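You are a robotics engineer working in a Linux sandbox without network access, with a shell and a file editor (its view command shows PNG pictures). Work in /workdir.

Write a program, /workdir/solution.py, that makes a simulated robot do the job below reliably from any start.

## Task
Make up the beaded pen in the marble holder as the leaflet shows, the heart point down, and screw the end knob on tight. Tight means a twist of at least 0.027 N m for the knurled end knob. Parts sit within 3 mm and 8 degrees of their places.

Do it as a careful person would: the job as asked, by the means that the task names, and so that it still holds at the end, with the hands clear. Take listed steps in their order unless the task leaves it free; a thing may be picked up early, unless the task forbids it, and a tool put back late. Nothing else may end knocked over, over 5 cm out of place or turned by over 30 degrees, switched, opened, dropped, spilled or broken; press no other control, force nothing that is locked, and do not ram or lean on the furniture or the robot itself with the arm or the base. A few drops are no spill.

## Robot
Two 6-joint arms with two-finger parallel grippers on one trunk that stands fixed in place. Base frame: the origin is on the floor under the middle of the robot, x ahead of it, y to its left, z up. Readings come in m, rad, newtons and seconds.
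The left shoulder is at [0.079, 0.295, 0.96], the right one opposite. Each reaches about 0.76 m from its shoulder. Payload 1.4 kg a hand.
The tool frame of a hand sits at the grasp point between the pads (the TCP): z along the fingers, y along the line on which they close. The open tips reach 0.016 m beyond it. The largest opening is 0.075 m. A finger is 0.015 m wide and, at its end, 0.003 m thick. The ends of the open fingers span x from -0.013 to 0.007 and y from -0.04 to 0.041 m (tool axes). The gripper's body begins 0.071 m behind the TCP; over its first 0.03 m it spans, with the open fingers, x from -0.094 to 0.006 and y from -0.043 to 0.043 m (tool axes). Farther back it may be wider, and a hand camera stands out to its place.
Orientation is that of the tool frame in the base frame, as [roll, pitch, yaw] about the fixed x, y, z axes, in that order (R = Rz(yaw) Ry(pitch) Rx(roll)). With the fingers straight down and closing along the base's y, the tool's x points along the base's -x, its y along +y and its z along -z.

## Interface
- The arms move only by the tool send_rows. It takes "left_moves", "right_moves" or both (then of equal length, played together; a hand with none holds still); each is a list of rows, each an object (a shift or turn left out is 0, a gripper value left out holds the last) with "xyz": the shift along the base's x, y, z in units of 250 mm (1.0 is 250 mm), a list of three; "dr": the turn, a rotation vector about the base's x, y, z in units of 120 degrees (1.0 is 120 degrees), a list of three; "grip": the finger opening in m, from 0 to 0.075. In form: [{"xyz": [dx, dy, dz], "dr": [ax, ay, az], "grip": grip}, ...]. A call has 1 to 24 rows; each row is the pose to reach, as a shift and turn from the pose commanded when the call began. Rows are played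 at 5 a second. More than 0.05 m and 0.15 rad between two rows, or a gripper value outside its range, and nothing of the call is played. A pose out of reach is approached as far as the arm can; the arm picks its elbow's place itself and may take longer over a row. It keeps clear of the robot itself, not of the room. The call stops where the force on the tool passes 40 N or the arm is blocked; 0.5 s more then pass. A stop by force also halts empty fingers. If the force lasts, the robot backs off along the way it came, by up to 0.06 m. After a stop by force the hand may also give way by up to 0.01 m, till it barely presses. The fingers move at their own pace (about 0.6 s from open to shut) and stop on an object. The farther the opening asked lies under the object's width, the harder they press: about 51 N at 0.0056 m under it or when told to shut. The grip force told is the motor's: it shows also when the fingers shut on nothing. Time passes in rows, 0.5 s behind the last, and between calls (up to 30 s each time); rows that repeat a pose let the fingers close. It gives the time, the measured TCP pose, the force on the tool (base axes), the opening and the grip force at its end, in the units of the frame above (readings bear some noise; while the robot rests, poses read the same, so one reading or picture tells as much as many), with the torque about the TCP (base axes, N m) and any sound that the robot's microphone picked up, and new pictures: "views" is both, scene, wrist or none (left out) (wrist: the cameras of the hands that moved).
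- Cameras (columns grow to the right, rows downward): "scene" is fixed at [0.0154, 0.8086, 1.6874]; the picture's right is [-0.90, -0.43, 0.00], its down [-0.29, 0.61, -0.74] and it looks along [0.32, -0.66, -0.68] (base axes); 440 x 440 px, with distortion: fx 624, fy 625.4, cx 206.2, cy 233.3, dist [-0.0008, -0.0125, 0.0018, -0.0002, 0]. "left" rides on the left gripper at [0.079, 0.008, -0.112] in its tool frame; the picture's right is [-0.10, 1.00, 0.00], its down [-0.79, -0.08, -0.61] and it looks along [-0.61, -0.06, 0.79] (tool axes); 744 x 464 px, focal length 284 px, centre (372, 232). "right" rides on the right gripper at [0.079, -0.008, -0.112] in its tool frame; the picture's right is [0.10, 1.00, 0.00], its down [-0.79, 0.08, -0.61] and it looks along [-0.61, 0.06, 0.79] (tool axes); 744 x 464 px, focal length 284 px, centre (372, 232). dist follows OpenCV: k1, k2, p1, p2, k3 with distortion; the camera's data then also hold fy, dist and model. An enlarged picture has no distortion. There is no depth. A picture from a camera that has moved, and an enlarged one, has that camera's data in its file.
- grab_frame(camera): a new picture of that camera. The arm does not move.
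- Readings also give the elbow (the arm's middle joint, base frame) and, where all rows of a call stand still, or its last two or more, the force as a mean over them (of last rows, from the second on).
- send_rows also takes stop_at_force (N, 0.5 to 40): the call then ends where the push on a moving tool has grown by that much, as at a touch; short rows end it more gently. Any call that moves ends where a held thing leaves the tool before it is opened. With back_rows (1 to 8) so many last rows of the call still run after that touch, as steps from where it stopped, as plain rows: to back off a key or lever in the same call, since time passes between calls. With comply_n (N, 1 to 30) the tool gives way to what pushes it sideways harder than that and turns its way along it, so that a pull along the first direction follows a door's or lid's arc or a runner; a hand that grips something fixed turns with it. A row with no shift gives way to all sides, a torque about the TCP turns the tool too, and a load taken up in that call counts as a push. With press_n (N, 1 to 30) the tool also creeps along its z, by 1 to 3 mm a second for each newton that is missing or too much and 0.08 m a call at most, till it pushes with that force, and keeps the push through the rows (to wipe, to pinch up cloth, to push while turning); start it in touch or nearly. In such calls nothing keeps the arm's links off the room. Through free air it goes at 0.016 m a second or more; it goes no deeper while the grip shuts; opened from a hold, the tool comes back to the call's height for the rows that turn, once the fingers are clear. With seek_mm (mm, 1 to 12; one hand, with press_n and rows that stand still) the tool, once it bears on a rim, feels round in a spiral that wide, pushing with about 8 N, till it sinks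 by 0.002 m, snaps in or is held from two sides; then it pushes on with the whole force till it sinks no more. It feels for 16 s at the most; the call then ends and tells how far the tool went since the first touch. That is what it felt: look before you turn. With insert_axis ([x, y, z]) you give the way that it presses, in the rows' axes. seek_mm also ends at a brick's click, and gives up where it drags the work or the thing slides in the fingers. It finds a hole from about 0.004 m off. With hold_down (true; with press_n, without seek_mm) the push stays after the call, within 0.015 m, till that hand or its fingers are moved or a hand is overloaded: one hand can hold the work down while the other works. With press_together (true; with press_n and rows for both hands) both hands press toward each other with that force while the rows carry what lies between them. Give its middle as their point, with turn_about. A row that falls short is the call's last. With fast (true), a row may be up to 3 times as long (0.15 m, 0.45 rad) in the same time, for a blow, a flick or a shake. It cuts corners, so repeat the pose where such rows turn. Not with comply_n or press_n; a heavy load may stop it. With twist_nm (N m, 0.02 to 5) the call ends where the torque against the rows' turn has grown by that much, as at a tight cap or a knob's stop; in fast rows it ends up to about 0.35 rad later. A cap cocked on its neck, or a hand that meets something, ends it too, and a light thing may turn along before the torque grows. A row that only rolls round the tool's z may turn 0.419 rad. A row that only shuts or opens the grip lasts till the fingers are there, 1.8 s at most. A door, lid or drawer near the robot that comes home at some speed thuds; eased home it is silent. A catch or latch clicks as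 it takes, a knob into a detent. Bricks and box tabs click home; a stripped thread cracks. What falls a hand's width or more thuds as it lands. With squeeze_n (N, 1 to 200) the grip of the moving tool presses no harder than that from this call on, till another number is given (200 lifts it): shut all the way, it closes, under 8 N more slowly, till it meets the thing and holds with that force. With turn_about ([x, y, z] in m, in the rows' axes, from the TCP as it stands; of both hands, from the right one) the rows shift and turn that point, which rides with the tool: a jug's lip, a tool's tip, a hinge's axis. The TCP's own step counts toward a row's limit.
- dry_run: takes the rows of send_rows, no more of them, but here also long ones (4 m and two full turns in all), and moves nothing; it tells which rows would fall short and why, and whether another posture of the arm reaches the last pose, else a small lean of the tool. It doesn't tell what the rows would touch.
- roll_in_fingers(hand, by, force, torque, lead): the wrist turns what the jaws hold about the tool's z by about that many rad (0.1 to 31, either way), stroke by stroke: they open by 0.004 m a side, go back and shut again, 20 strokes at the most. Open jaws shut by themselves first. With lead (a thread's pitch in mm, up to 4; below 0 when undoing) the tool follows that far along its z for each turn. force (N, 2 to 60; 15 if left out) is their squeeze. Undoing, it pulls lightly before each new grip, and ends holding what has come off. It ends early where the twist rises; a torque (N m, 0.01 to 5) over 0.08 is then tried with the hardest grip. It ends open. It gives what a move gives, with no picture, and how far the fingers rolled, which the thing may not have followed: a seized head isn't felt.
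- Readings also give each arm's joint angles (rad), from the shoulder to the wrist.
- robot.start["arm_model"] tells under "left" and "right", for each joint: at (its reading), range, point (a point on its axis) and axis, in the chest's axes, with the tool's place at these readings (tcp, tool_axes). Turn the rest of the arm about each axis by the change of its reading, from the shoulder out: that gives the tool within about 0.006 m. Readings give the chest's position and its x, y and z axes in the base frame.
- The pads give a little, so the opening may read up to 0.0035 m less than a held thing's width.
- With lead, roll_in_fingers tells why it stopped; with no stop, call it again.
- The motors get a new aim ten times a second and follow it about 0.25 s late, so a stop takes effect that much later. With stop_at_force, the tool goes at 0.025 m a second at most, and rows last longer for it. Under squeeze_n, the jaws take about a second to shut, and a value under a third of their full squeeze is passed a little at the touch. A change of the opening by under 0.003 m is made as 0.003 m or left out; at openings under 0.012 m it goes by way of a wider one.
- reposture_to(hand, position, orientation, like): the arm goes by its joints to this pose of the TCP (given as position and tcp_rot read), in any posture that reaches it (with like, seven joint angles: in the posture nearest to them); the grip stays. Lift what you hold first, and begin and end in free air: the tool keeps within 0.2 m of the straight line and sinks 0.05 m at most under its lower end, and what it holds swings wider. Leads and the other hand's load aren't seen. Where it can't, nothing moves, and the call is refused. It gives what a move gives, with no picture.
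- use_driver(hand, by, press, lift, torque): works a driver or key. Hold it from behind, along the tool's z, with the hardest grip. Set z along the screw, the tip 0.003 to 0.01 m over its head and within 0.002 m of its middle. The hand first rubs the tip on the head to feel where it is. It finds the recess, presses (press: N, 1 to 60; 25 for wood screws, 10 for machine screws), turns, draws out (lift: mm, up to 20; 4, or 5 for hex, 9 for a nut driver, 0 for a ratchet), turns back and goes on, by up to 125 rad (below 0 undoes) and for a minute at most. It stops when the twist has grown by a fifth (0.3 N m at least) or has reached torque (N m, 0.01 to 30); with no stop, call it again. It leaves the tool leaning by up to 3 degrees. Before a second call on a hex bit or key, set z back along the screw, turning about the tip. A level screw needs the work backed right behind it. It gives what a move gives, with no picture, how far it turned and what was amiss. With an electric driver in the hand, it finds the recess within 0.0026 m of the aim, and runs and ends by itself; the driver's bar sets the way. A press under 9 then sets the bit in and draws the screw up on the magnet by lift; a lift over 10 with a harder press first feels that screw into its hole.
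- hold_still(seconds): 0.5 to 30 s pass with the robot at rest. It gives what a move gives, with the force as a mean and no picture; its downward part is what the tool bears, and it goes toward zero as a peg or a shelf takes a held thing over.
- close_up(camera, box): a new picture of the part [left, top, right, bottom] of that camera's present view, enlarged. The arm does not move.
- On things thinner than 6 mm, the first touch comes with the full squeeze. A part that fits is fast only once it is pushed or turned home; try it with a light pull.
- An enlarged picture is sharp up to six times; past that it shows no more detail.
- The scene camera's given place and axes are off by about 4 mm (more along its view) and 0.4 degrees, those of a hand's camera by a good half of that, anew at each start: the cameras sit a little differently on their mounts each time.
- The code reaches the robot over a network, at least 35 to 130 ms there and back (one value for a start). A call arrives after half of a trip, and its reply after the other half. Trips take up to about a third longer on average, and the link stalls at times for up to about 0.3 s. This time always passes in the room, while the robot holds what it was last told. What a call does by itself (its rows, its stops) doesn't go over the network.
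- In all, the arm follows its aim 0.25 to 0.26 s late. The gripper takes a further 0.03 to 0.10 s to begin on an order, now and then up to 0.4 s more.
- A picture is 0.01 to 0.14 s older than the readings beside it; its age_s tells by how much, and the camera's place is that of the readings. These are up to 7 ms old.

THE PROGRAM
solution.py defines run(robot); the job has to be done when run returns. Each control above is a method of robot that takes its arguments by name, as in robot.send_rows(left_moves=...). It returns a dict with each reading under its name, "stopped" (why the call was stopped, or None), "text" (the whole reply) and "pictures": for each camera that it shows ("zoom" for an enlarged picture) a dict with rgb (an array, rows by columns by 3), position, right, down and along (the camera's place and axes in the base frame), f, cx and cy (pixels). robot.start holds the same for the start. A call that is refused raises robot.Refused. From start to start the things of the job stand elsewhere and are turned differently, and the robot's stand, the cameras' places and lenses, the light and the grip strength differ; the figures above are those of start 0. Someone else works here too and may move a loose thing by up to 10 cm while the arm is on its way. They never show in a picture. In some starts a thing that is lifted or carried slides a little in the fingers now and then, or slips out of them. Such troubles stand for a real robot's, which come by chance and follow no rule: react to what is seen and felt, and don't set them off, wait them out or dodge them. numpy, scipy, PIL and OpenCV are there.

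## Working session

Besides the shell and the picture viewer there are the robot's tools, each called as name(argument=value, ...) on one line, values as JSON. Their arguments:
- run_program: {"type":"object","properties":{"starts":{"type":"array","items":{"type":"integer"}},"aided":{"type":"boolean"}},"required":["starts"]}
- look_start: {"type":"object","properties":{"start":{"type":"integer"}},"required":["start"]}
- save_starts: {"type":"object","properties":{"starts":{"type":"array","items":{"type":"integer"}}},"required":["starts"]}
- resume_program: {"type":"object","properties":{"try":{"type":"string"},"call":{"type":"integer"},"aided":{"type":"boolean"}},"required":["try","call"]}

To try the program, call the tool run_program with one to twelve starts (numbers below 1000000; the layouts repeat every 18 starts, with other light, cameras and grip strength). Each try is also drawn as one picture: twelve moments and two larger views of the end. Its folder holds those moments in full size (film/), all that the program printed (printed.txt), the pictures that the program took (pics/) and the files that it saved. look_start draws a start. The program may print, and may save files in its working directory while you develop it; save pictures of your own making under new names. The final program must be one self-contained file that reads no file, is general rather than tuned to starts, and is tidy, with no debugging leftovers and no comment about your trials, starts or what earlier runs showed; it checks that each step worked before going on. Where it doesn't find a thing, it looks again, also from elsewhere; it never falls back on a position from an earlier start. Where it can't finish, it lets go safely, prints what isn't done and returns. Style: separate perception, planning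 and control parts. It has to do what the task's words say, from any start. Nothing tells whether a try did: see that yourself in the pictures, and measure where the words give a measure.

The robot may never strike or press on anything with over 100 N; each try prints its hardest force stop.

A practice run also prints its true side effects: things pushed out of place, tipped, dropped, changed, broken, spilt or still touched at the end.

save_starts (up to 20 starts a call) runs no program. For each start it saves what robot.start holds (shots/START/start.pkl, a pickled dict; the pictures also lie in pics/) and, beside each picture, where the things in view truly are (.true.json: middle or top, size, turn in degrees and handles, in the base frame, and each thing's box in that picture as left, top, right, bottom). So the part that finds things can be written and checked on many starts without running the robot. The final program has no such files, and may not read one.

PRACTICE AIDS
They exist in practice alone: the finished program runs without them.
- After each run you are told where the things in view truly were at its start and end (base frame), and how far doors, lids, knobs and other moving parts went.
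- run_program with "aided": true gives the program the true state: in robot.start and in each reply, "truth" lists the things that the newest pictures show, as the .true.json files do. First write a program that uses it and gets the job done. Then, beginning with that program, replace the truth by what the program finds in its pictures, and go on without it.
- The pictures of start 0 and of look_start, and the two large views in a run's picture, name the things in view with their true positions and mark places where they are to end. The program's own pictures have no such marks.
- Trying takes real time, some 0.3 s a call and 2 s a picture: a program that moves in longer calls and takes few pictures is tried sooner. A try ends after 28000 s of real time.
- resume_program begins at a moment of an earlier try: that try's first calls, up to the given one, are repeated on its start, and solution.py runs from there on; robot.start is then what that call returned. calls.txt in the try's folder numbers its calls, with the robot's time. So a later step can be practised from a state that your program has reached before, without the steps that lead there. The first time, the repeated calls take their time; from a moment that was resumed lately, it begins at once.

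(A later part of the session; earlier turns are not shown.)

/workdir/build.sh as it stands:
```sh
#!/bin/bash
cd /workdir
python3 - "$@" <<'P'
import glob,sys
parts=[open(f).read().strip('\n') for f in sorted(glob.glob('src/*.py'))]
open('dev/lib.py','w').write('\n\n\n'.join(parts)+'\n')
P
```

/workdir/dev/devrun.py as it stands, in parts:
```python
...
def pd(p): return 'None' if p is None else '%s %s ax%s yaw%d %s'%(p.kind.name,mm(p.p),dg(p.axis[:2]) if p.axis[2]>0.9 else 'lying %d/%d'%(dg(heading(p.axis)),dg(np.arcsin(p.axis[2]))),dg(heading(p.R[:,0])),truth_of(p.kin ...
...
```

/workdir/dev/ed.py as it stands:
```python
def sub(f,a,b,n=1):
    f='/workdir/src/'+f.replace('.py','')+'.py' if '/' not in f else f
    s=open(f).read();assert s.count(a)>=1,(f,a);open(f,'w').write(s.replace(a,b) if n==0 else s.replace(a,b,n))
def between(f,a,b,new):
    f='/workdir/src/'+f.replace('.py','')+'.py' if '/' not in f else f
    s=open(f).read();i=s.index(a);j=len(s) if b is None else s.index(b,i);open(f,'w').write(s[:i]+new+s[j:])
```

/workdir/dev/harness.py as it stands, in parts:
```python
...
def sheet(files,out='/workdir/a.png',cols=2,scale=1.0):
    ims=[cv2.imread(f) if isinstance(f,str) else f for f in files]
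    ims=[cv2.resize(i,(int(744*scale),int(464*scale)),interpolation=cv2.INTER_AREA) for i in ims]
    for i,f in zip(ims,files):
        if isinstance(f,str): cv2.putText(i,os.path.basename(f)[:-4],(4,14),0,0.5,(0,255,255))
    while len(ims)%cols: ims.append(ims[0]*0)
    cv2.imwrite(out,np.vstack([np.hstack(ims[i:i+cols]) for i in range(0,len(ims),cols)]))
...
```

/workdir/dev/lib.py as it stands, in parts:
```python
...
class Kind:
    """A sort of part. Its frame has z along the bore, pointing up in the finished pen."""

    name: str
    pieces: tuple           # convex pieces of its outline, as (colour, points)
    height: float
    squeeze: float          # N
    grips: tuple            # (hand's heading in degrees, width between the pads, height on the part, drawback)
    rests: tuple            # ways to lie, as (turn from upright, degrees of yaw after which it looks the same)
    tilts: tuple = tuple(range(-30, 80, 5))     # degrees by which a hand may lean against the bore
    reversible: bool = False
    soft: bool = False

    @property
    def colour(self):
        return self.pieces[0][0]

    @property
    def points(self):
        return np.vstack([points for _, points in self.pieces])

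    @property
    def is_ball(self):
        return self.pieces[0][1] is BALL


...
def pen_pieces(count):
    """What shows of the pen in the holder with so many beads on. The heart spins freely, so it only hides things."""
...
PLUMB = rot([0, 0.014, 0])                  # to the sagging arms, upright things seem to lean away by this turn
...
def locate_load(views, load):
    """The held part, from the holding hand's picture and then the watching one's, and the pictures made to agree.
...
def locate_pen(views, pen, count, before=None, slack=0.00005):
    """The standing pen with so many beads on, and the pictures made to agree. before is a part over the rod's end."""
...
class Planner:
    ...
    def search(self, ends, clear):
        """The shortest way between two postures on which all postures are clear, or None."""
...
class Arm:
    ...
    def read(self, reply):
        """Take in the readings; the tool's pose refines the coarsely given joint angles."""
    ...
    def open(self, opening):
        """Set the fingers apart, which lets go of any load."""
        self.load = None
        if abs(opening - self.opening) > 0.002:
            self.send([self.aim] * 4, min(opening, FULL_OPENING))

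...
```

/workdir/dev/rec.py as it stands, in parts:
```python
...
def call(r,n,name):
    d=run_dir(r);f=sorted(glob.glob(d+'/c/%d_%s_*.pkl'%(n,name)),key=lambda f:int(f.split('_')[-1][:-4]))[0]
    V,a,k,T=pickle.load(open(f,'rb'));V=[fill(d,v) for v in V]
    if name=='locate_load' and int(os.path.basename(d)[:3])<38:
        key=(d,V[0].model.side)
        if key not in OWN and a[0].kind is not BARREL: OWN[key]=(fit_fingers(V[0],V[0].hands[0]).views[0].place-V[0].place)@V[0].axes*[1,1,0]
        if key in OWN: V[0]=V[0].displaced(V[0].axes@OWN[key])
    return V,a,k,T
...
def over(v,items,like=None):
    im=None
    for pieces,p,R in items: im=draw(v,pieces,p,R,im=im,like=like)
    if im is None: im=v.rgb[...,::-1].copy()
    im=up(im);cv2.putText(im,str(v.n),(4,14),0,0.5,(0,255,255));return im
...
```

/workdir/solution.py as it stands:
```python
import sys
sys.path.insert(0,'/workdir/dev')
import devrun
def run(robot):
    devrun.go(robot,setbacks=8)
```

run_program(starts=[110,120,121,122,123,124,128,131], aided=true)

```text
start 110: the program ran to its end; ended at 1523 s after 686 calls; force stops 0; side effects: none; picture: runs/048_start110/film.png
truly, at the start (base frame, m): marble pen holder middle [0.602, 0.073, 0.762], turned 9.0 degrees; pen barrel middle [0.571, 0.233, 0.761], turned 120.0 degrees; purple bead middle [0.443, -0.11, 0.747], turned -104.0 degrees; gold spacer middle [0.65, 0.193, 0.744], turned -88.0 degrees; heart bead middle [0.437, 0.06, 0.75], turned 12.0 degrees; gold spacer middle [0.529, -0.005, 0.744], turned 156.0 degrees; green bead middle [0.521, 0.045, 0.747], turned -62.0 degrees; knurled end knob middle [0.488, 0.111, 0.748], turned 98.0 degrees; bead board middle [0.535, -0.11, 0.748], turned -90.0 degrees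; washi dispenser middle [0.537, -0.27, 0.78], turned -90.0 degrees; pen rest middle [0.556, 0.258, 0.75], turned -60.0 degrees
truly, at the end (base frame, m): marble pen holder middle [0.629, 0.029, 0.762], turned 7.0 degrees; pen barrel middle [0.629, 0.029, 0.827], turned -119.0 degrees; purple bead middle [0.629, 0.028, 0.843], turned -106.0 degrees; gold spacer middle [0.629, 0.028, 0.882], turned -111.0 degrees; heart bead middle [0.629, 0.029, 0.868], turned -43.0 degrees; gold spacer middle [0.63, 0.029, 0.854], turned 166.0 degrees; green bead middle [0.629, 0.029, 0.893], turned -64.0 degrees; knurled end knob middle [0.629, 0.029, 0.91], turned 111.0 degrees; purple washi roll middle [0.504, -0.573, 0.767], turned 0.0 degrees; washi dispenser middle [0.537, -0.27, 0.78], turned -90.0 degrees; roll rest middle [0.505, -0.6, 0.745], turned -90.0 degrees; green washi roll middle [0.504, -0.628, 0.767], turned 0.0 degrees; pen rest middle [0.557, 0.259, 0.75], turned -59.0 degrees
Setback: the holder's socket does not show
The pen is made up and its knob is tight.

start 120: the program ran to its end; ended at 1457 s after 677 calls; force stops 0; side effects: none; picture: runs/048_start120/film.png
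truly, at the start (base frame, m): marble pen holder middle [0.447, 0.194, 0.762], turned 103.0 degrees; pen barrel middle [0.565, 0.227, 0.761], turned 118.0 degrees; purple bead middle [0.631, 0.075, 0.747], turned 87.0 degrees; gold spacer middle [0.579, 0.054, 0.744], turned -99.0 degrees; heart bead middle [0.541, 0.029, 0.75], turned 155.0 degrees; gold spacer middle [0.452, -0.057, 0.744], turned -113.0 degrees; green bead middle [0.494, 0.038, 0.747], turned 72.0 degrees; knurled end knob middle [0.535, 0.104, 0.748], turned 32.0 degrees; bead board middle [0.535, -0.11, 0.748], turned -90.0 degrees; pen rest middle [0.551, 0.253, 0.75], turned -62.0 degrees; washi dispenser middle [0.538, -0.27, 0.78], turned -90.0 degrees
truly, at the end (base frame, m): marble pen holder middle [0.448, 0.194, 0.762], turned 102.0 degrees; pen barrel middle [0.448, 0.194, 0.827], turned -84.0 degrees; purple bead middle [0.448, 0.193, 0.843], turned 86.0 degrees; gold spacer middle [0.448, 0.193, 0.854], turned -140.0 degrees; heart bead middle [0.447, 0.193, 0.868], turned 161.0 degrees; gold spacer middle [0.447, 0.193, 0.882], turned -86.0 degrees; green bead middle [0.447, 0.193, 0.893], turned 89.0 degrees; knurled end knob middle [0.448, 0.194, 0.91], turned 35.0 degrees; purple washi roll middle [0.504, -0.572, 0.767], turned 0.0 degrees; washi dispenser middle [0.538, -0.27, 0.78], turned -90.0 degrees; green washi roll middle [0.504, -0.627, 0.767], turned 0.0 degrees; roll rest middle [0.505, -0.6, 0.745], turned -90.0 degrees; pen rest middle [0.55, 0.252, 0.75], turned -59.0 degrees
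The pen is made up and its knob is tight.

start 121: the program ran to its end; ended at 1377 s after 653 calls; force stops 0; side effects: none; picture: runs/048_start121/film.png
truly, at the start (base frame, m): marble pen holder middle [0.512, 0.149, 0.762], turned -93.0 degrees; pen barrel middle [0.374, 0.141, 0.761], turned 89.0 degrees; purple bead middle [0.483, 0.047, 0.747], turned -9.0 degrees; gold spacer middle [0.421, 0.18, 0.744], turned 112.0 degrees; heart bead middle [0.467, -0.049, 0.75], turned -77.0 degrees; gold spacer middle [0.478, 0.001, 0.744], turned 142.0 degrees; green bead middle [0.37, -0.064, 0.747], turned 51.0 degrees; knurled end knob middle [0.35, 0.031, 0.748], turned -6.0 degrees; bead board middle [0.435, -0.16, 0.748], turned -90.0 degrees; pen rest middle [0.375, 0.17, 0.75], turned -91.0 degrees; washi dispenser middle [0.437, -0.32, 0.78], turned -90.0 degrees; leaflet middle [0.654, -0.01, 0.883], turned -90.0 degrees
truly, at the end (base frame, m): marble pen holder middle [0.512, 0.149, 0.762], turned -93.0 degrees; pen barrel middle [0.512, 0.149, 0.827], turned -40.0 degrees; purple bead middle [0.512, 0.149, 0.843], turned -9.0 degrees; gold spacer middle [0.512, 0.148, 0.854], turned 80.0 degrees; heart bead middle [0.512, 0.149, 0.868], turned -31.0 degrees; gold spacer middle [0.512, 0.149, 0.882], turned 134.0 degrees; green bead middle [0.512, 0.149, 0.893], turned 76.0 degrees; knurled end knob middle [0.512, 0.149, 0.91], turned 26.0 degrees; washi dispenser middle [0.437, -0.32, 0.78], turned -90.0 degrees; purple washi roll middle [0.404, -0.623, 0.767], turned 0.0 degrees; pen rest middle [0.375, 0.17, 0.75], turned -91.0 degrees; roll rest middle [0.405, -0.65, 0.745], turned -90.0 degrees; bead board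 middle [0.435, -0.16, 0.748], turned -90.0 degrees; green washi roll middle [0.404, -0.678, 0.767], turned 0.0 degrees; pink washi roll middle [0.494, -0.623, 0.767], turned 0.0 degrees; leaflet middle [0.653, -0.45, 0.883], turned -90.0 degrees
The pen is made up and its knob is tight.

start 122: the program ran to its end; ended at 2070 s after 959 calls; force stops 0; side effects: none; picture: runs/048_start122/film.png
truly, at the start (base frame, m): marble pen holder middle [0.418, 0.195, 0.762], turned 114.0 degrees; pen barrel middle [0.512, 0.34, 0.761], turned 88.0 degrees; purple bead middle [0.556, -0.022, 0.747], turned -31.0 degrees; gold spacer middle [0.445, 0.318, 0.744], turned 98.0 degrees; heart bead middle [0.538, 0.218, 0.75], turned -3.0 degrees; gold spacer middle [0.539, 0.173, 0.744], turned -80.0 degrees; green bead middle [0.499, 0.206, 0.747], turned -156.0 degrees; knurled end knob middle [0.383, -0.074, 0.748], turned 58.0 degrees; pen rest middle [0.514, 0.369, 0.75], turned -92.0 degrees; washi dispenser middle [0.487, -0.12, 0.78], turned -90.0 degrees; bead board middle [0.496, 0.03, 0.748], turned -103.0 degrees; leaflet middle [0.668, 0.223, 0.883], turned -96.0 degrees
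truly, at the end (base frame, m): marble pen holder middle [0.418, 0.195, 0.762], turned 113.0 degrees; pen barrel middle [0.418, 0.195, 0.827], turned -72.0 degrees; purple bead middle [0.417, 0.195, 0.843], turned -9.0 degrees; gold spacer middle [0.418, 0.195, 0.854], turned 65.0 degrees; heart bead middle [0.418, 0.195, 0.868], turned -36.0 degrees; gold spacer middle [0.418, 0.195, 0.882], turned -79.0 degrees; green bead middle [0.418, 0.195, 0.893], turned 178.0 degrees; knurled end knob middle [0.418, 0.195, 0.91], turned 151.0 degrees; purple washi roll middle [0.454, -0.423, 0.767], turned 0.0 degrees; green washi roll middle [0.454, -0.478, 0.767], turned 0.0 degrees; roll rest middle [0.455, -0.45, 0.745], turned -90.0 degrees; pen rest middle [0.513, 0.369, 0.75], turned -92.0 degrees; pink washi roll middle [0.544, -0.423, 0.767], turned 0.0 degrees; wooden spindle middle [0.499, -0.569, 0.76], turned 0.0 degrees; roll rest middle [0.545, -0.45, 0.745], turned -90.0 degrees; spindle rest middle [0.5, -0.575, 0.745], turned -90.0 degrees
Setback: the pen is not where it stood
Setback: the pen is not where it stood
Setback: the heart bead is not where it lay
The pen is made up and its knob is tight.

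start 123: the program ran to its end; ended at 1664 s after 799 calls; force stops 0; side effects: none; picture: runs/048_start123/film.png
truly, at the start (base frame, m): marble pen holder middle [0.567, 0.21, 0.762], turned -169.0 degrees; pen barrel middle [0.444, 0.171, 0.761], turned 84.0 degrees; purple bead middle [0.512, 0.04, 0.747], turned 115.0 degrees; gold spacer middle [0.542, 0.094, 0.744], turned -59.0 degrees; heart bead middle [0.505, 0.089, 0.75], turned -43.0 degrees; gold spacer middle [0.414, 0.02, 0.744], turned -153.0 degrees; green bead middle [0.389, -0.239, 0.747], turned 32.0 degrees; knurled end knob middle [0.372, -0.136, 0.748], turned 126.0 degrees; pen rest middle [0.447, 0.2, 0.75], turned -96.0 degrees; bead board middle [0.485, -0.11, 0.748], turned -90.0 degrees; washi dispenser middle [0.487, -0.27, 0.78], turned -90.0 degrees; leaflet middle [0.704, 0.04, 0.883], turned -90.0 degrees
truly, at the end (base frame, m): marble pen holder middle [0.568, 0.21, 0.762], turned -170.0 degrees; pen barrel middle [0.568, 0.21, 0.827], turned -56.0 degrees; purple bead middle [0.567, 0.21, 0.843], turned 152.0 degrees; gold spacer middle [0.567, 0.21, 0.854], turned -77.0 degrees; heart bead middle [0.567, 0.21, 0.868], turned -16.0 degrees; gold spacer middle [0.568, 0.21, 0.882], turned -128.0 degrees; green bead middle [0.567, 0.21, 0.893], turned -18.0 degrees; knurled end knob middle [0.568, 0.21, 0.91], turned -176.0 degrees; purple washi roll middle [0.454, -0.573, 0.767], turned 0.0 degrees; washi dispenser middle [0.487, -0.27, 0.78], turned -90.0 degrees; pen rest middle [0.447, 0.2, 0.75], turned -96.0 degrees; roll rest middle [0.455, -0.6, 0.745], turned -90.0 degrees; green washi roll middle [0.454, -0.628, 0.767], turned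 0.0 degrees; pink washi roll middle [0.544, -0.573, 0.767], turned 0.0 degrees; roll rest middle [0.545, -0.6, 0.745], turned -90.0 degrees
Setback: the green bead is not where it lay
The pen is made up and its knob is tight.

start 124: the program ran to its end; ended at 1467 s after 681 calls; force stops 0; side effects: none; picture: runs/048_start124/film.png
truly, at the start (base frame, m): marble pen holder middle [0.544, 0.094, 0.762], turned 91.0 degrees; pen barrel middle [0.441, 0.283, 0.761], turned 117.0 degrees; purple bead middle [0.468, 0.049, 0.747], turned -52.0 degrees; gold spacer middle [0.404, 0.147, 0.744], turned -67.0 degrees; heart bead middle [0.571, -0.091, 0.75], turned 40.0 degrees; gold spacer middle [0.563, 0.163, 0.744], turned 150.0 degrees; green bead middle [0.401, -0.095, 0.747], turned 157.0 degrees; washi dispenser middle [0.487, -0.22, 0.78], turned -90.0 degrees; bead board middle [0.485, -0.06, 0.748], turned -90.0 degrees; pen rest middle [0.428, 0.309, 0.75], turned -63.0 degrees
truly, at the end (base frame, m): marble pen holder middle [0.543, 0.093, 0.762], turned 89.0 degrees; pen barrel middle [0.543, 0.093, 0.827], turned -37.0 degrees; purple bead middle [0.543, 0.094, 0.843], turned -56.0 degrees; gold spacer middle [0.543, 0.093, 0.882], turned -69.0 degrees; heart bead middle [0.543, 0.093, 0.868], turned 57.0 degrees; gold spacer middle [0.543, 0.093, 0.854], turned 161.0 degrees; green bead middle [0.543, 0.093, 0.893], turned 164.0 degrees; knurled end knob middle [0.543, 0.093, 0.91], turned 100.0 degrees; pen rest middle [0.428, 0.309, 0.75], turned -63.0 degrees; purple washi roll middle [0.454, -0.523, 0.767], turned 0.0 degrees; green washi roll middle [0.454, -0.578, 0.767], turned 0.0 degrees; roll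 rest middle [0.455, -0.55, 0.745], turned -90.0 degrees; washi dispenser middle [0.487, -0.22, 0.78], turned -90.0 degrees; pink washi roll middle [0.544, -0.523, 0.767], turned 0.0 degrees; roll rest middle [0.545, -0.55, 0.745], turned -90.0 degrees; wooden spindle middle [0.499, -0.669, 0.76], turned 0.0 degrees
The pen is made up and its knob is tight.

start 128: the program ran to its end; ended at 1643 s after 794 calls; force stops 0; side effects: none; picture: runs/048_start128/film.png
truly, at the start (base frame, m): marble pen holder middle [0.602, 0.073, 0.762], turned 9.0 degrees; pen barrel middle [0.571, 0.233, 0.761], turned 120.0 degrees; purple bead middle [0.443, -0.11, 0.747], turned -104.0 degrees; gold spacer middle [0.65, 0.193, 0.744], turned -88.0 degrees; heart bead middle [0.437, 0.06, 0.75], turned 12.0 degrees; gold spacer middle [0.529, -0.005, 0.744], turned 156.0 degrees; green bead middle [0.521, 0.045, 0.747], turned -62.0 degrees; knurled end knob middle [0.488, 0.111, 0.748], turned 98.0 degrees; bead board middle [0.535, -0.11, 0.748], turned -90.0 degrees; pen rest middle [0.556, 0.258, 0.75], turned -60.0 degrees; washi dispenser middle [0.537, -0.27, 0.78], turned -90.0 degrees
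truly, at the end (base frame, m): marble pen holder middle [0.601, 0.073, 0.762], turned 7.0 degrees; pen barrel middle [0.601, 0.072, 0.827], turned -58.0 degrees; purple bead middle [0.601, 0.072, 0.843], turned -106.0 degrees; gold spacer middle [0.601, 0.072, 0.882], turned -59.0 degrees; heart bead middle [0.601, 0.072, 0.868], turned -33.0 degrees; gold spacer middle [0.601, 0.072, 0.854], turned 153.0 degrees; green bead middle [0.601, 0.072, 0.893], turned -14.0 degrees; knurled end knob middle [0.601, 0.072, 0.91], turned 110.0 degrees; purple washi roll middle [0.504, -0.573, 0.767], turned 0.0 degrees; washi dispenser middle [0.537, -0.27, 0.78], turned -90.0 degrees; roll rest middle [0.505, -0.6, 0.745], turned -90.0 degrees; green washi roll middle [0.504, -0.628, 0.767], turned 0.0 degrees; pen rest middle [0.556, 0.258, 0.75], turned -59.0 degrees
Setback: the gold spacer does not show between the fingers
The pen is made up and its knob is tight.

start 131: the program ran to its end; ended at 1440 s after 715 calls; force stops 0; side effects: none; picture: runs/048_start131/film.png
truly, at the start (base frame, m): marble pen holder middle [0.56, 0.133, 0.762], turned -148.0 degrees; pen barrel middle [0.542, 0.291, 0.761], turned 109.0 degrees; purple bead middle [0.454, 0.002, 0.747], turned -22.0 degrees; gold spacer middle [0.438, 0.06, 0.744], turned 157.0 degrees; heart bead middle [0.61, 0.27, 0.75], turned 80.0 degrees; gold spacer middle [0.458, 0.245, 0.744], turned 17.0 degrees; green bead middle [0.636, 0.032, 0.747], turned -23.0 degrees; knurled end knob middle [0.459, 0.135, 0.748], turned 33.0 degrees; bead board middle [0.535, -0.01, 0.748], turned -90.0 degrees; washi dispenser middle [0.537, -0.17, 0.78], turned -90.0 degrees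; pen rest middle [0.532, 0.319, 0.75], turned -71.0 degrees
truly, at the end (base frame, m): marble pen holder middle [0.56, 0.132, 0.762], turned -148.0 degrees; pen barrel middle [0.56, 0.133, 0.827], turned -34.0 degrees; purple bead middle [0.559, 0.132, 0.843], turned -10.0 degrees; gold spacer middle [0.56, 0.132, 0.854], turned 157.0 degrees; heart bead middle [0.559, 0.133, 0.868], turned 55.0 degrees; gold spacer middle [0.559, 0.133, 0.882], turned -12.0 degrees; green bead middle [0.56, 0.133, 0.893], turned -38.0 degrees; knurled end knob middle [0.56, 0.133, 0.91], turned 38.0 degrees; purple washi roll middle [0.504, -0.473, 0.767], turned 0.0 degrees; green washi roll middle [0.504, -0.528, 0.767], turned 0.0 degrees; roll rest middle [0.505, -0.5, 0.745], turned -90.0 degrees; pen rest middle [0.532, 0.319, 0.75], turned -71.0 degrees; pink washi roll middle [0.594, -0.473, 0.767], turned 0.0 degrees
The pen is made up and its knob is tight.
```

```bash
cd /workdir; for r in 110 122 128; do echo == $r; grep -B9 -A2 SETBACK runs/048_start$r/log.txt | cut -c1-210 | head -70; done
```

```text
== 110
[24] mount left [(([ 0.6, -0.7, 0.5]), 0.91), (([ 0.6, -0.7, 0.6]), 0.97), (([ 0.5, -0.8, 0.6]), 0.42), (([ 0.6, -0.8, 0.7]), 0.98), (([ 0.6, -0.7, 0.7]), 0.82)]
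[48] mount right [(([ 1.2, -0.6, -3. ]), 0.99), (([ 1.2, -0.8, -2.8]), 0.87), (([ 1.3, -0.7, -2.8]), 0.75), (([ 1.2, -0.6, -2.9]), 0.85), (([ 1.2, -0.6, -2.9]), 0.89)]
[50] calib 0.22
[50] scene table 731.0 holder [592. 72. 775.] pen False walls 1 blocks 11 [('pen', 546, 258, 753), ('pen', 678, 118, 753), ('pur', 434, -112, 738), ('gre', 512, 44, 738), ('hea', 426, 58, 743), ('hea', 558, 236
[57] SETBACK the holder's socket does not show
[92] scene table 731.0 holder [618. 28. 775.] pen False walls 1 blocks 11 [('pen', 548, 256, 753), ('pen', 676, 120, 753), ('pur', 434, -112, 743), ('gre', 512, 44, 738), ('hea', 426, 58, 743), ('hea', 558, 236
[97]  socket [95, 97] (([619.4, 27.5, 775.1]), ([ 1.4, -0.5, 0.1]), (5)) [([0.629, 0.029, 0.762], 8)]
== 122
[85]  socket [84, 85] (([408.1, 194.7, 777.5]), ([-0.3, 0.1, -0.1]), (-10)) [([0.418, 0.195, 0.762], 114)]
[85]  => across, along [1.7 8.9]
[88]  load [87, 88] off [-26.2 -1.2 -6.7] pen barrel [407.8 195.6 831.7] ax[0.6 0.1] yaw-66 T-off [-9.2 1.6 -7.3] yaw -69 tilt 1 F0.43 [0.61, 0.73] 9 [-0.5 3.5 -0.2]
[88]  => across, along [ 1.3 -24.8]
[92]  pen [91, 92] pen barrel [408.8 192.9 821.5] ax[ 0.7 -0.3] yaw0 T-off [-8.2 -1.1 -5.5] yaw -66 tilt 1 [0.83, 0.93]
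[93] ---- step 1 real 180s cpu 35s
[99] identify [96, 99] purple bead [544. -24. 743.] -> purple bead [546.6 -24. 736.7] axlying 56/32 yaw56 T-off [ -9.4 -2. -10.3] yaw -31 tilt 68 [1, 1]
[99] PICK purple bead l yaw -25 tilt 47 lean -6 hold 57 w16 o28 gz13 c0.84
[107]  relocate [96, 99, 107] [0.5 0.4 1.1] purple bead [547. -23.6 737.8] axlying 56/32 yaw56 T-off [-9. -1.6 -9.2] yaw -31 tilt 68 [0.88, 0.94, 0.64]
[115] SETBACK the left arm did not get through: stopped in row 2 (left hand): the held thing left the tool; the commanded pose is now the measured one
[116]  pinch 13.1 5.4 at [543. -20.4 749.1]
[117] picked opening 13.1
--
[168]  pen [165, 166] pen barrel [410. 194. 818.9] ax[ 3.3 -0.2] yaw0 T-off [-7.  0. -8.1] yaw -66 tilt 1 [0.84, 0.78]
[168]  => across, along [1.5 8.7]
[168]  landing miss 0.9 wrist [ 1.3 -5.3]
[173]  load [172, 173] off [ 3.5 -1.1 16. ] purple bead [416.1 193.3 914.3] ax[1.6 0.2] yaw-120 T-off [-4.9 0.3 -7.7] yaw 174 tilt 1 F0.67 [0.98, 1] 2 [-1.4 -1.7 0.8]
[173]  pen [170, 171] pen barrel [410.4 193.9 818.3] ax[ 3.2 -0.2] yaw0 T-off [-6.6 -0.1 -8.7] yaw -66 tilt 1 [0.81, 0.86]
[173]  => across, along [ 0.6 10.2]
[173]  landing miss 0.6 wrist [-2.3 2.2]
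[174]  dip 18.2 went 17.5 [ 2.5 57.  0.3  7.1 -11.3  3. ]
[178]  load [177, 178] off [ 4.5 -0.6 16.1] purple bead [411.2 190.6 897.5] ax[5.3 1. ] yaw-119 T-off [-5.8 -0.4 -7.5] yaw -174 tilt 8 F0.66 [0.64, 0.85] 3 [ 1.1 1.8 -0.9]
[178] SETBACK the pen is not where it stood
[215] scene table 731.0 holder [408. 192. 775.] pen True walls 2 blocks 11 [('pur', 434, -434, 753), ('pur', 470, -438, 753), ('gre', 490, 204, 738), ('hea', 528, 216, 738), ('hea', 438, -144, 753), ('end', 438
[220]  pen [217, 220] pen barrel [409.4 191.3 821.6] ax[ 0.3 -1.6] yaw0 T-off [-6.6 -1.7 -5.4] yaw -66 tilt 2 [0.77, 0.87]
--
[234]  load [233, 234] off [ 4.2 -0.7 16.7] purple bead [409.9 193. 915.5] ax[-2.1 1.6] yaw50 T-off [-6.1 0. -7.5] yaw -3 tilt 9 F0.42 [0.77, 0.91] 2 [0.9 0.4 0.4]
[234]  pen [231, 232] pen barrel [408.7 196.5 818.4] ax[-0.4 -0.7] yaw0 T-off [-7.3 3.5 -8.6] yaw -66 tilt 2 [0.49, 0.9]
[234]  => across, along [ 3.4 11.1]
[234]  landing miss 1.9 wrist [6.2 7. ]
[239]  load [238, 239] off [ 4.4 -0.8 16.5] purple bead [409. 195.3 916.7] ax[-1.9 0.9] yaw50 T-off [-6. -0.7 -8.3] yaw -3 tilt 8 F0.43 [0.82, 0.95] 2 [0.3 0.3 0.1]
[239]  pen [236, 237] pen barrel [408.2 196.7 817.7] ax[-0.8 0.9] yaw0 T-off [-7.8 3.7 -9.3] yaw -66 tilt 2 [0.34, 0.9]
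[239]  => across, along [ 3.8 12.9]
[239]  landing miss 1.6 wrist [5.4 6.4]
[244]  load [243, 244] off [ 4.5 -0.8 16.4] purple bead [408.9 197.2 918. ] ax[-2.  0.3] yaw49 T-off [-6.1 -0.8 -8. ] yaw -3 tilt 8 F0.39 [0.82, 0.85] 2 [ 0.4 0.2 -0.1]
[244] SETBACK the pen is not where it stood
[282] scene table 731.0 holder [408. 192. 775.] pen True walls 2 blocks 11 [('pur', 434, -436, 753), ('pur', 470, -436, 753), ('gre', 490, 204, 738), ('hea', 526, 216, 743), ('hea', 438, -142, 753), ('end', 438
[287]  pen [284, 287] pen barrel [409.7 191.5 820.6] ax[ 0.1 -1.5] yaw0 T-off [-6.3 -1.5 -6.4] yaw -66 tilt 2 [0.8, 0.78]
[287] ---- step 1 real 453s cpu 74s
[287] PUT DOWN None
[303] identify [300, 303] purple bead [ 434. -436. 753.] -> None [0.29, 0.42]
[308] identify [305, 308] purple bead [ 470. -436. 753.] -> None [0.13, 0.12]
[314] identify [312, 314] purple bead [400.6 18.3 741.6] -> purple bead [402.1 16.2 741.3] ax[0. 0.] yaw0 T-off [-8.9 -1.8 -5.7] yaw -38 tilt 0 [1, 1]
[314] PICK purple bead l yaw -45 tilt 25 lean 0 hold 25 w16 o28 gz12 c0.09
[319]  relocate [312, 314, 319] [-0.3 -0.2 -0.5] purple bead [401.8 16. 740.8] ax[ 0. -0.] yaw0 T-off [-9.2 -2. -6.2] yaw -38 tilt 0 [1, 1, 1]
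[328] SETBACK the left arm did not get through: stopped in row 2 (left hand): the held thing left the tool; the commanded pose is now the measured one
[329]  pinch 12.5 4.4 at [400.6 16.8 750.9]
[330] picked opening 12.5
--
[407]  load [406, 407] off [ 2. -1.5 12.6] gold spacer [412.8 188.5 895.5] ax[ 3. -1.7] yaw-20 T-off [-6.2 -1.5 -5.5] yaw 80 tilt 7 F0.73 [0.92, 0.95] 2 [-1.5 -2.2 2.3]
[407]  pen [404, 405] pen barrel [411. 190.9 821.3] ax[ 2.1 -1.5] yaw0 T-off [-7. -2.1 -5.7] yaw -66 tilt 2 [0.84, 0.85]
[407]  => across, along [ 1.1 -8.8]
[412]  pen [411, 412] pen barrel [411.2 191.2 821.6] ax[ 3.9 -1.1] yaw0 T-off [-8.8 -2.8 -5.4] yaw -67 tilt 2 [0.61, 0.74]
[412]  height gold spacer 27.4 expected 27.0 [0.92, 0.88]
[413] ---- step 3 real 580s cpu 90s
[421] identify [418, 421] heart bead [526. 216. 743.] -> heart bead [528.7 216.6 741.6] ax[0. 0.] yaw-2 T-off [-9.3 -1.4 -8.4] yaw -3 tilt 0 [1, 1]
[421] PICK heart bead l yaw -2 tilt 29 lean 0 hold 29 w11 o23 gz10 c0.32
[425]  relocate [418, 421, 425] None None [0.99, 1, 0]
[425] SETBACK the heart bead is not where it lay
[466] scene table 731.0 holder [410. 192. 775.] pen True walls 2 blocks 13 [('pur', 434, -434, 753), ('pur', 448, -456, 733), ('gre', 490, 204, 738), ('hea', 546, 310, 738), ('hea', 438, -142, 753), ('end', 532
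[471]  pen [468, 471] pen barrel [412.6 191.8 820.7] ax[ 3.4 -1. ] yaw0 T-off [-7.4 -2.2 -6.3] yaw -67 tilt 2 [0.65, 0.84]
--
[568]  load [567, 568] off [ 3.7 -1.4 12.5] gold spacer [412.6 188.8 896.2] ax[ 1.8 -1.2] yaw10 T-off [-5.4 -2.2 -5.8] yaw -72 tilt 5 F0.81 [0.88, 0.92] 2 [-0.9 -3.4 1.7]
[568]  pen [565, 566] pen barrel [410.9 191.2 820.7] ax[ 1.6 -1.5] yaw0 T-off [-7.1 -1.8 -6.3] yaw -66 tilt 2 [0.7, 0.76]
[568]  => across, along [ 0.7 -7.4]
[573]  pen [572, 573] pen barrel [410.2 191.1 821.7] ax[ 1.4 -1.4] yaw0 T-off [-7.8 -1.9 -5.3] yaw -66 tilt 2 [0.61, 0.71]
[573]  height gold spacer 55.1 expected 55.0 [0.95, 0.82]
[574] ---- step 5 real 750s cpu 129s
[582] identify [579, 582] green bead [490. 204. 738.] -> green bead [489.8 203.9 738.8] ax[0. 0.] yaw0 T-off [-9.2 -2.1 -8.2] yaw -156 tilt 0 [1, 1]
[582] PICK green bead l yaw -15 tilt 9 lean 0 hold 9 w16 o28 gz12 c0.17
== 128
[312]  load [311, 312] off [ 7.8 0. 10.7] gold spacer [597.  72.6 909.7] ax[0.5 0.7] yaw-9 T-off [ -6.  -0.4 -10.3] yaw -97 tilt 1 F0.85 [0.7, 0.52] 9 [ 0.9 -2.1 -1.2]
[312]  pen [309, 310] pen barrel [593.9 72.3 816.7] ax[0.9 0.4] yaw0 T-off [ -8.1 -0.7 -10.3] yaw -51 tilt 0 [0.84, 0.57]
[312]  => across, along [ 1.7 10.1]
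[312]  landing miss 0.9 wrist [ 4. -2.]
[317]  load [316, 317] off [ 7.3 -0. 10.4] gold spacer [597.  72.3 910. ] ax[-0.6 1.3] yaw-9 T-off [ -6.  -0.7 -10. ] yaw -97 tilt 1 F0.85 [0.36, 0.48] 9 [ 1.2 -2.1 -0.7]
[317]  pen [314, 315] pen barrel [594.3 72.5 817.2] ax[0.8 0.3] yaw0 T-off [-7.7 -0.5 -9.8] yaw -51 tilt 0 [0.85, 0.59]
[317]  => across, along [1.6 9.9]
[317]  landing miss 0.8 wrist [3.6 0.2]
[318]  dip 17.9 went 17.2 [ 1.8 30.5 0.2 4.1 -0.3 1.8]
[322] SETBACK the gold spacer does not show between the fingers
[358] scene table 727.0 holder [592. 72. 771.] pen True walls 1 blocks 11 [('gre', 512, 44, 739), ('hea', 490, -292, 749), ('end', 480, 110, 739)]
[363]  pen [361, 363] pen barrel [591.4 68.4 818.7] ax[0.5 0.7] yaw0 T-off [-9.6 -4.6 -8.3] yaw -51 tilt 0 [0.74, 0.78]
```

```bash
cd /workdir/dev; export OMP_NUM_THREADS=1; cat > q16.py <<'E'
from rec import *
import lib
lib.FOUND=0.0
ims=[]
for r,n,name in [('48.122',178,'pen'),('48.122',244,'pen'),('48.128',317,'load'),('48.128',322,'load')]:
    if name=='pen':
        V,a,k,T=call(r,n,'locate_pen');p,V=locate_pen(V,*a,**k);ims+=[over(v,[(pen_pieces(a[1]),p.p,p.R)]) for v in V]
    else:
        V,a,k,T=call(r,n,'locate_load');p,V=locate_load(V,*a);ims+=[over(v,[(p.kind.pieces,p.p,p.R)]) for v in V]
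    print(pd(p))
sheet(ims,scale=0.8,cols=2)
E
python3 q16.py
```

```text
pen barrel [410.6 193.5 818.3] ax[2.8 0.3] yaw0 
pen barrel [408.8 195.8 815.3] ax[-0.9  0.8] yaw0 
gold spacer [597.   72.3 910. ] ax[-0.6  1.3] yaw-9 
gold spacer [594.2  73.4 892.3] ax[ 2. -0.] yaw-9 
```

View /workdir/a.png

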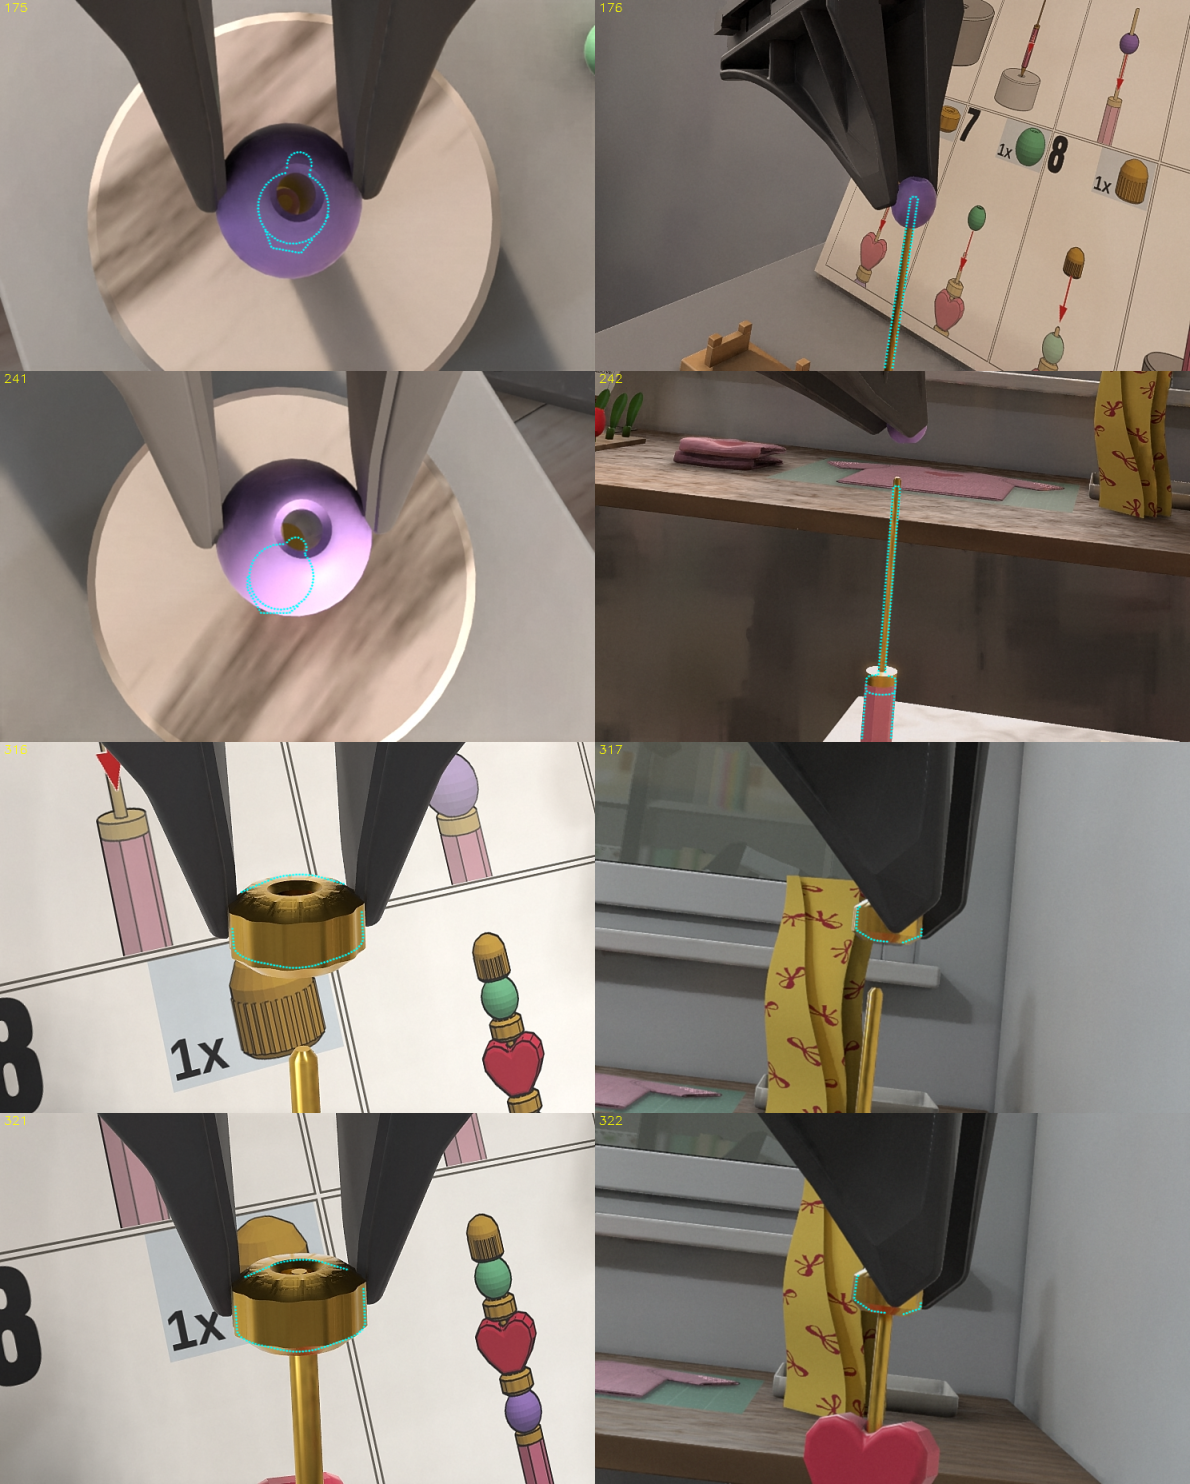

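```bash
cd /workdir; python3 - <<'E'
import glob,re
for f in sorted(glob.glob('/workdir/runs/04*/log.txt')):
    L=open(f).read().split('\n')
    for i,l in enumerate(L):
        m=re.search(r'PICK (\w+ \w+).*hold *(-?\d+)',l)
        if m and int(m.group(2))<-5:
            nxt=[]
            for x in L[i+1:]:
                if 'PICK' in x: break
                if 'PUT DOWN' in x or ('SETBACK' in x and 'left the tool' not in x): nxt.append(x[:60])
            if not (nxt and 'PUT DOWN' in nxt[0]): print(f.split('/')[-2],l,nxt)
E
```

```text
048_start122 [138] PICK purple bead l yaw -38 tilt 40 lean-13 hold-25 w16 o28 gz15.2 c1.69 ['[178] SETBACK the pen is not where it stood', '[244] SETBACK the pen is not where it stood', '[287] PUT DOWN None']
```

```bash
cd /workdir/dev; PYTHONPATH=. python3 - <<'E'
from ed import *
sub('15_shapes','tuple(range(-30, 80, 5))     # degrees by which a hand may lean against the bore','tuple(range(-15, 80, 5))     # degrees by which a hand may lean against the bore and see the pen')
E
cd ..; ./build.sh; cp dev/lib.py solution.py; awk 'length>120' solution.py; python3 -c "import solution"; rm -rf src_049; cp -r src src_049
```

```text
(no output)
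```

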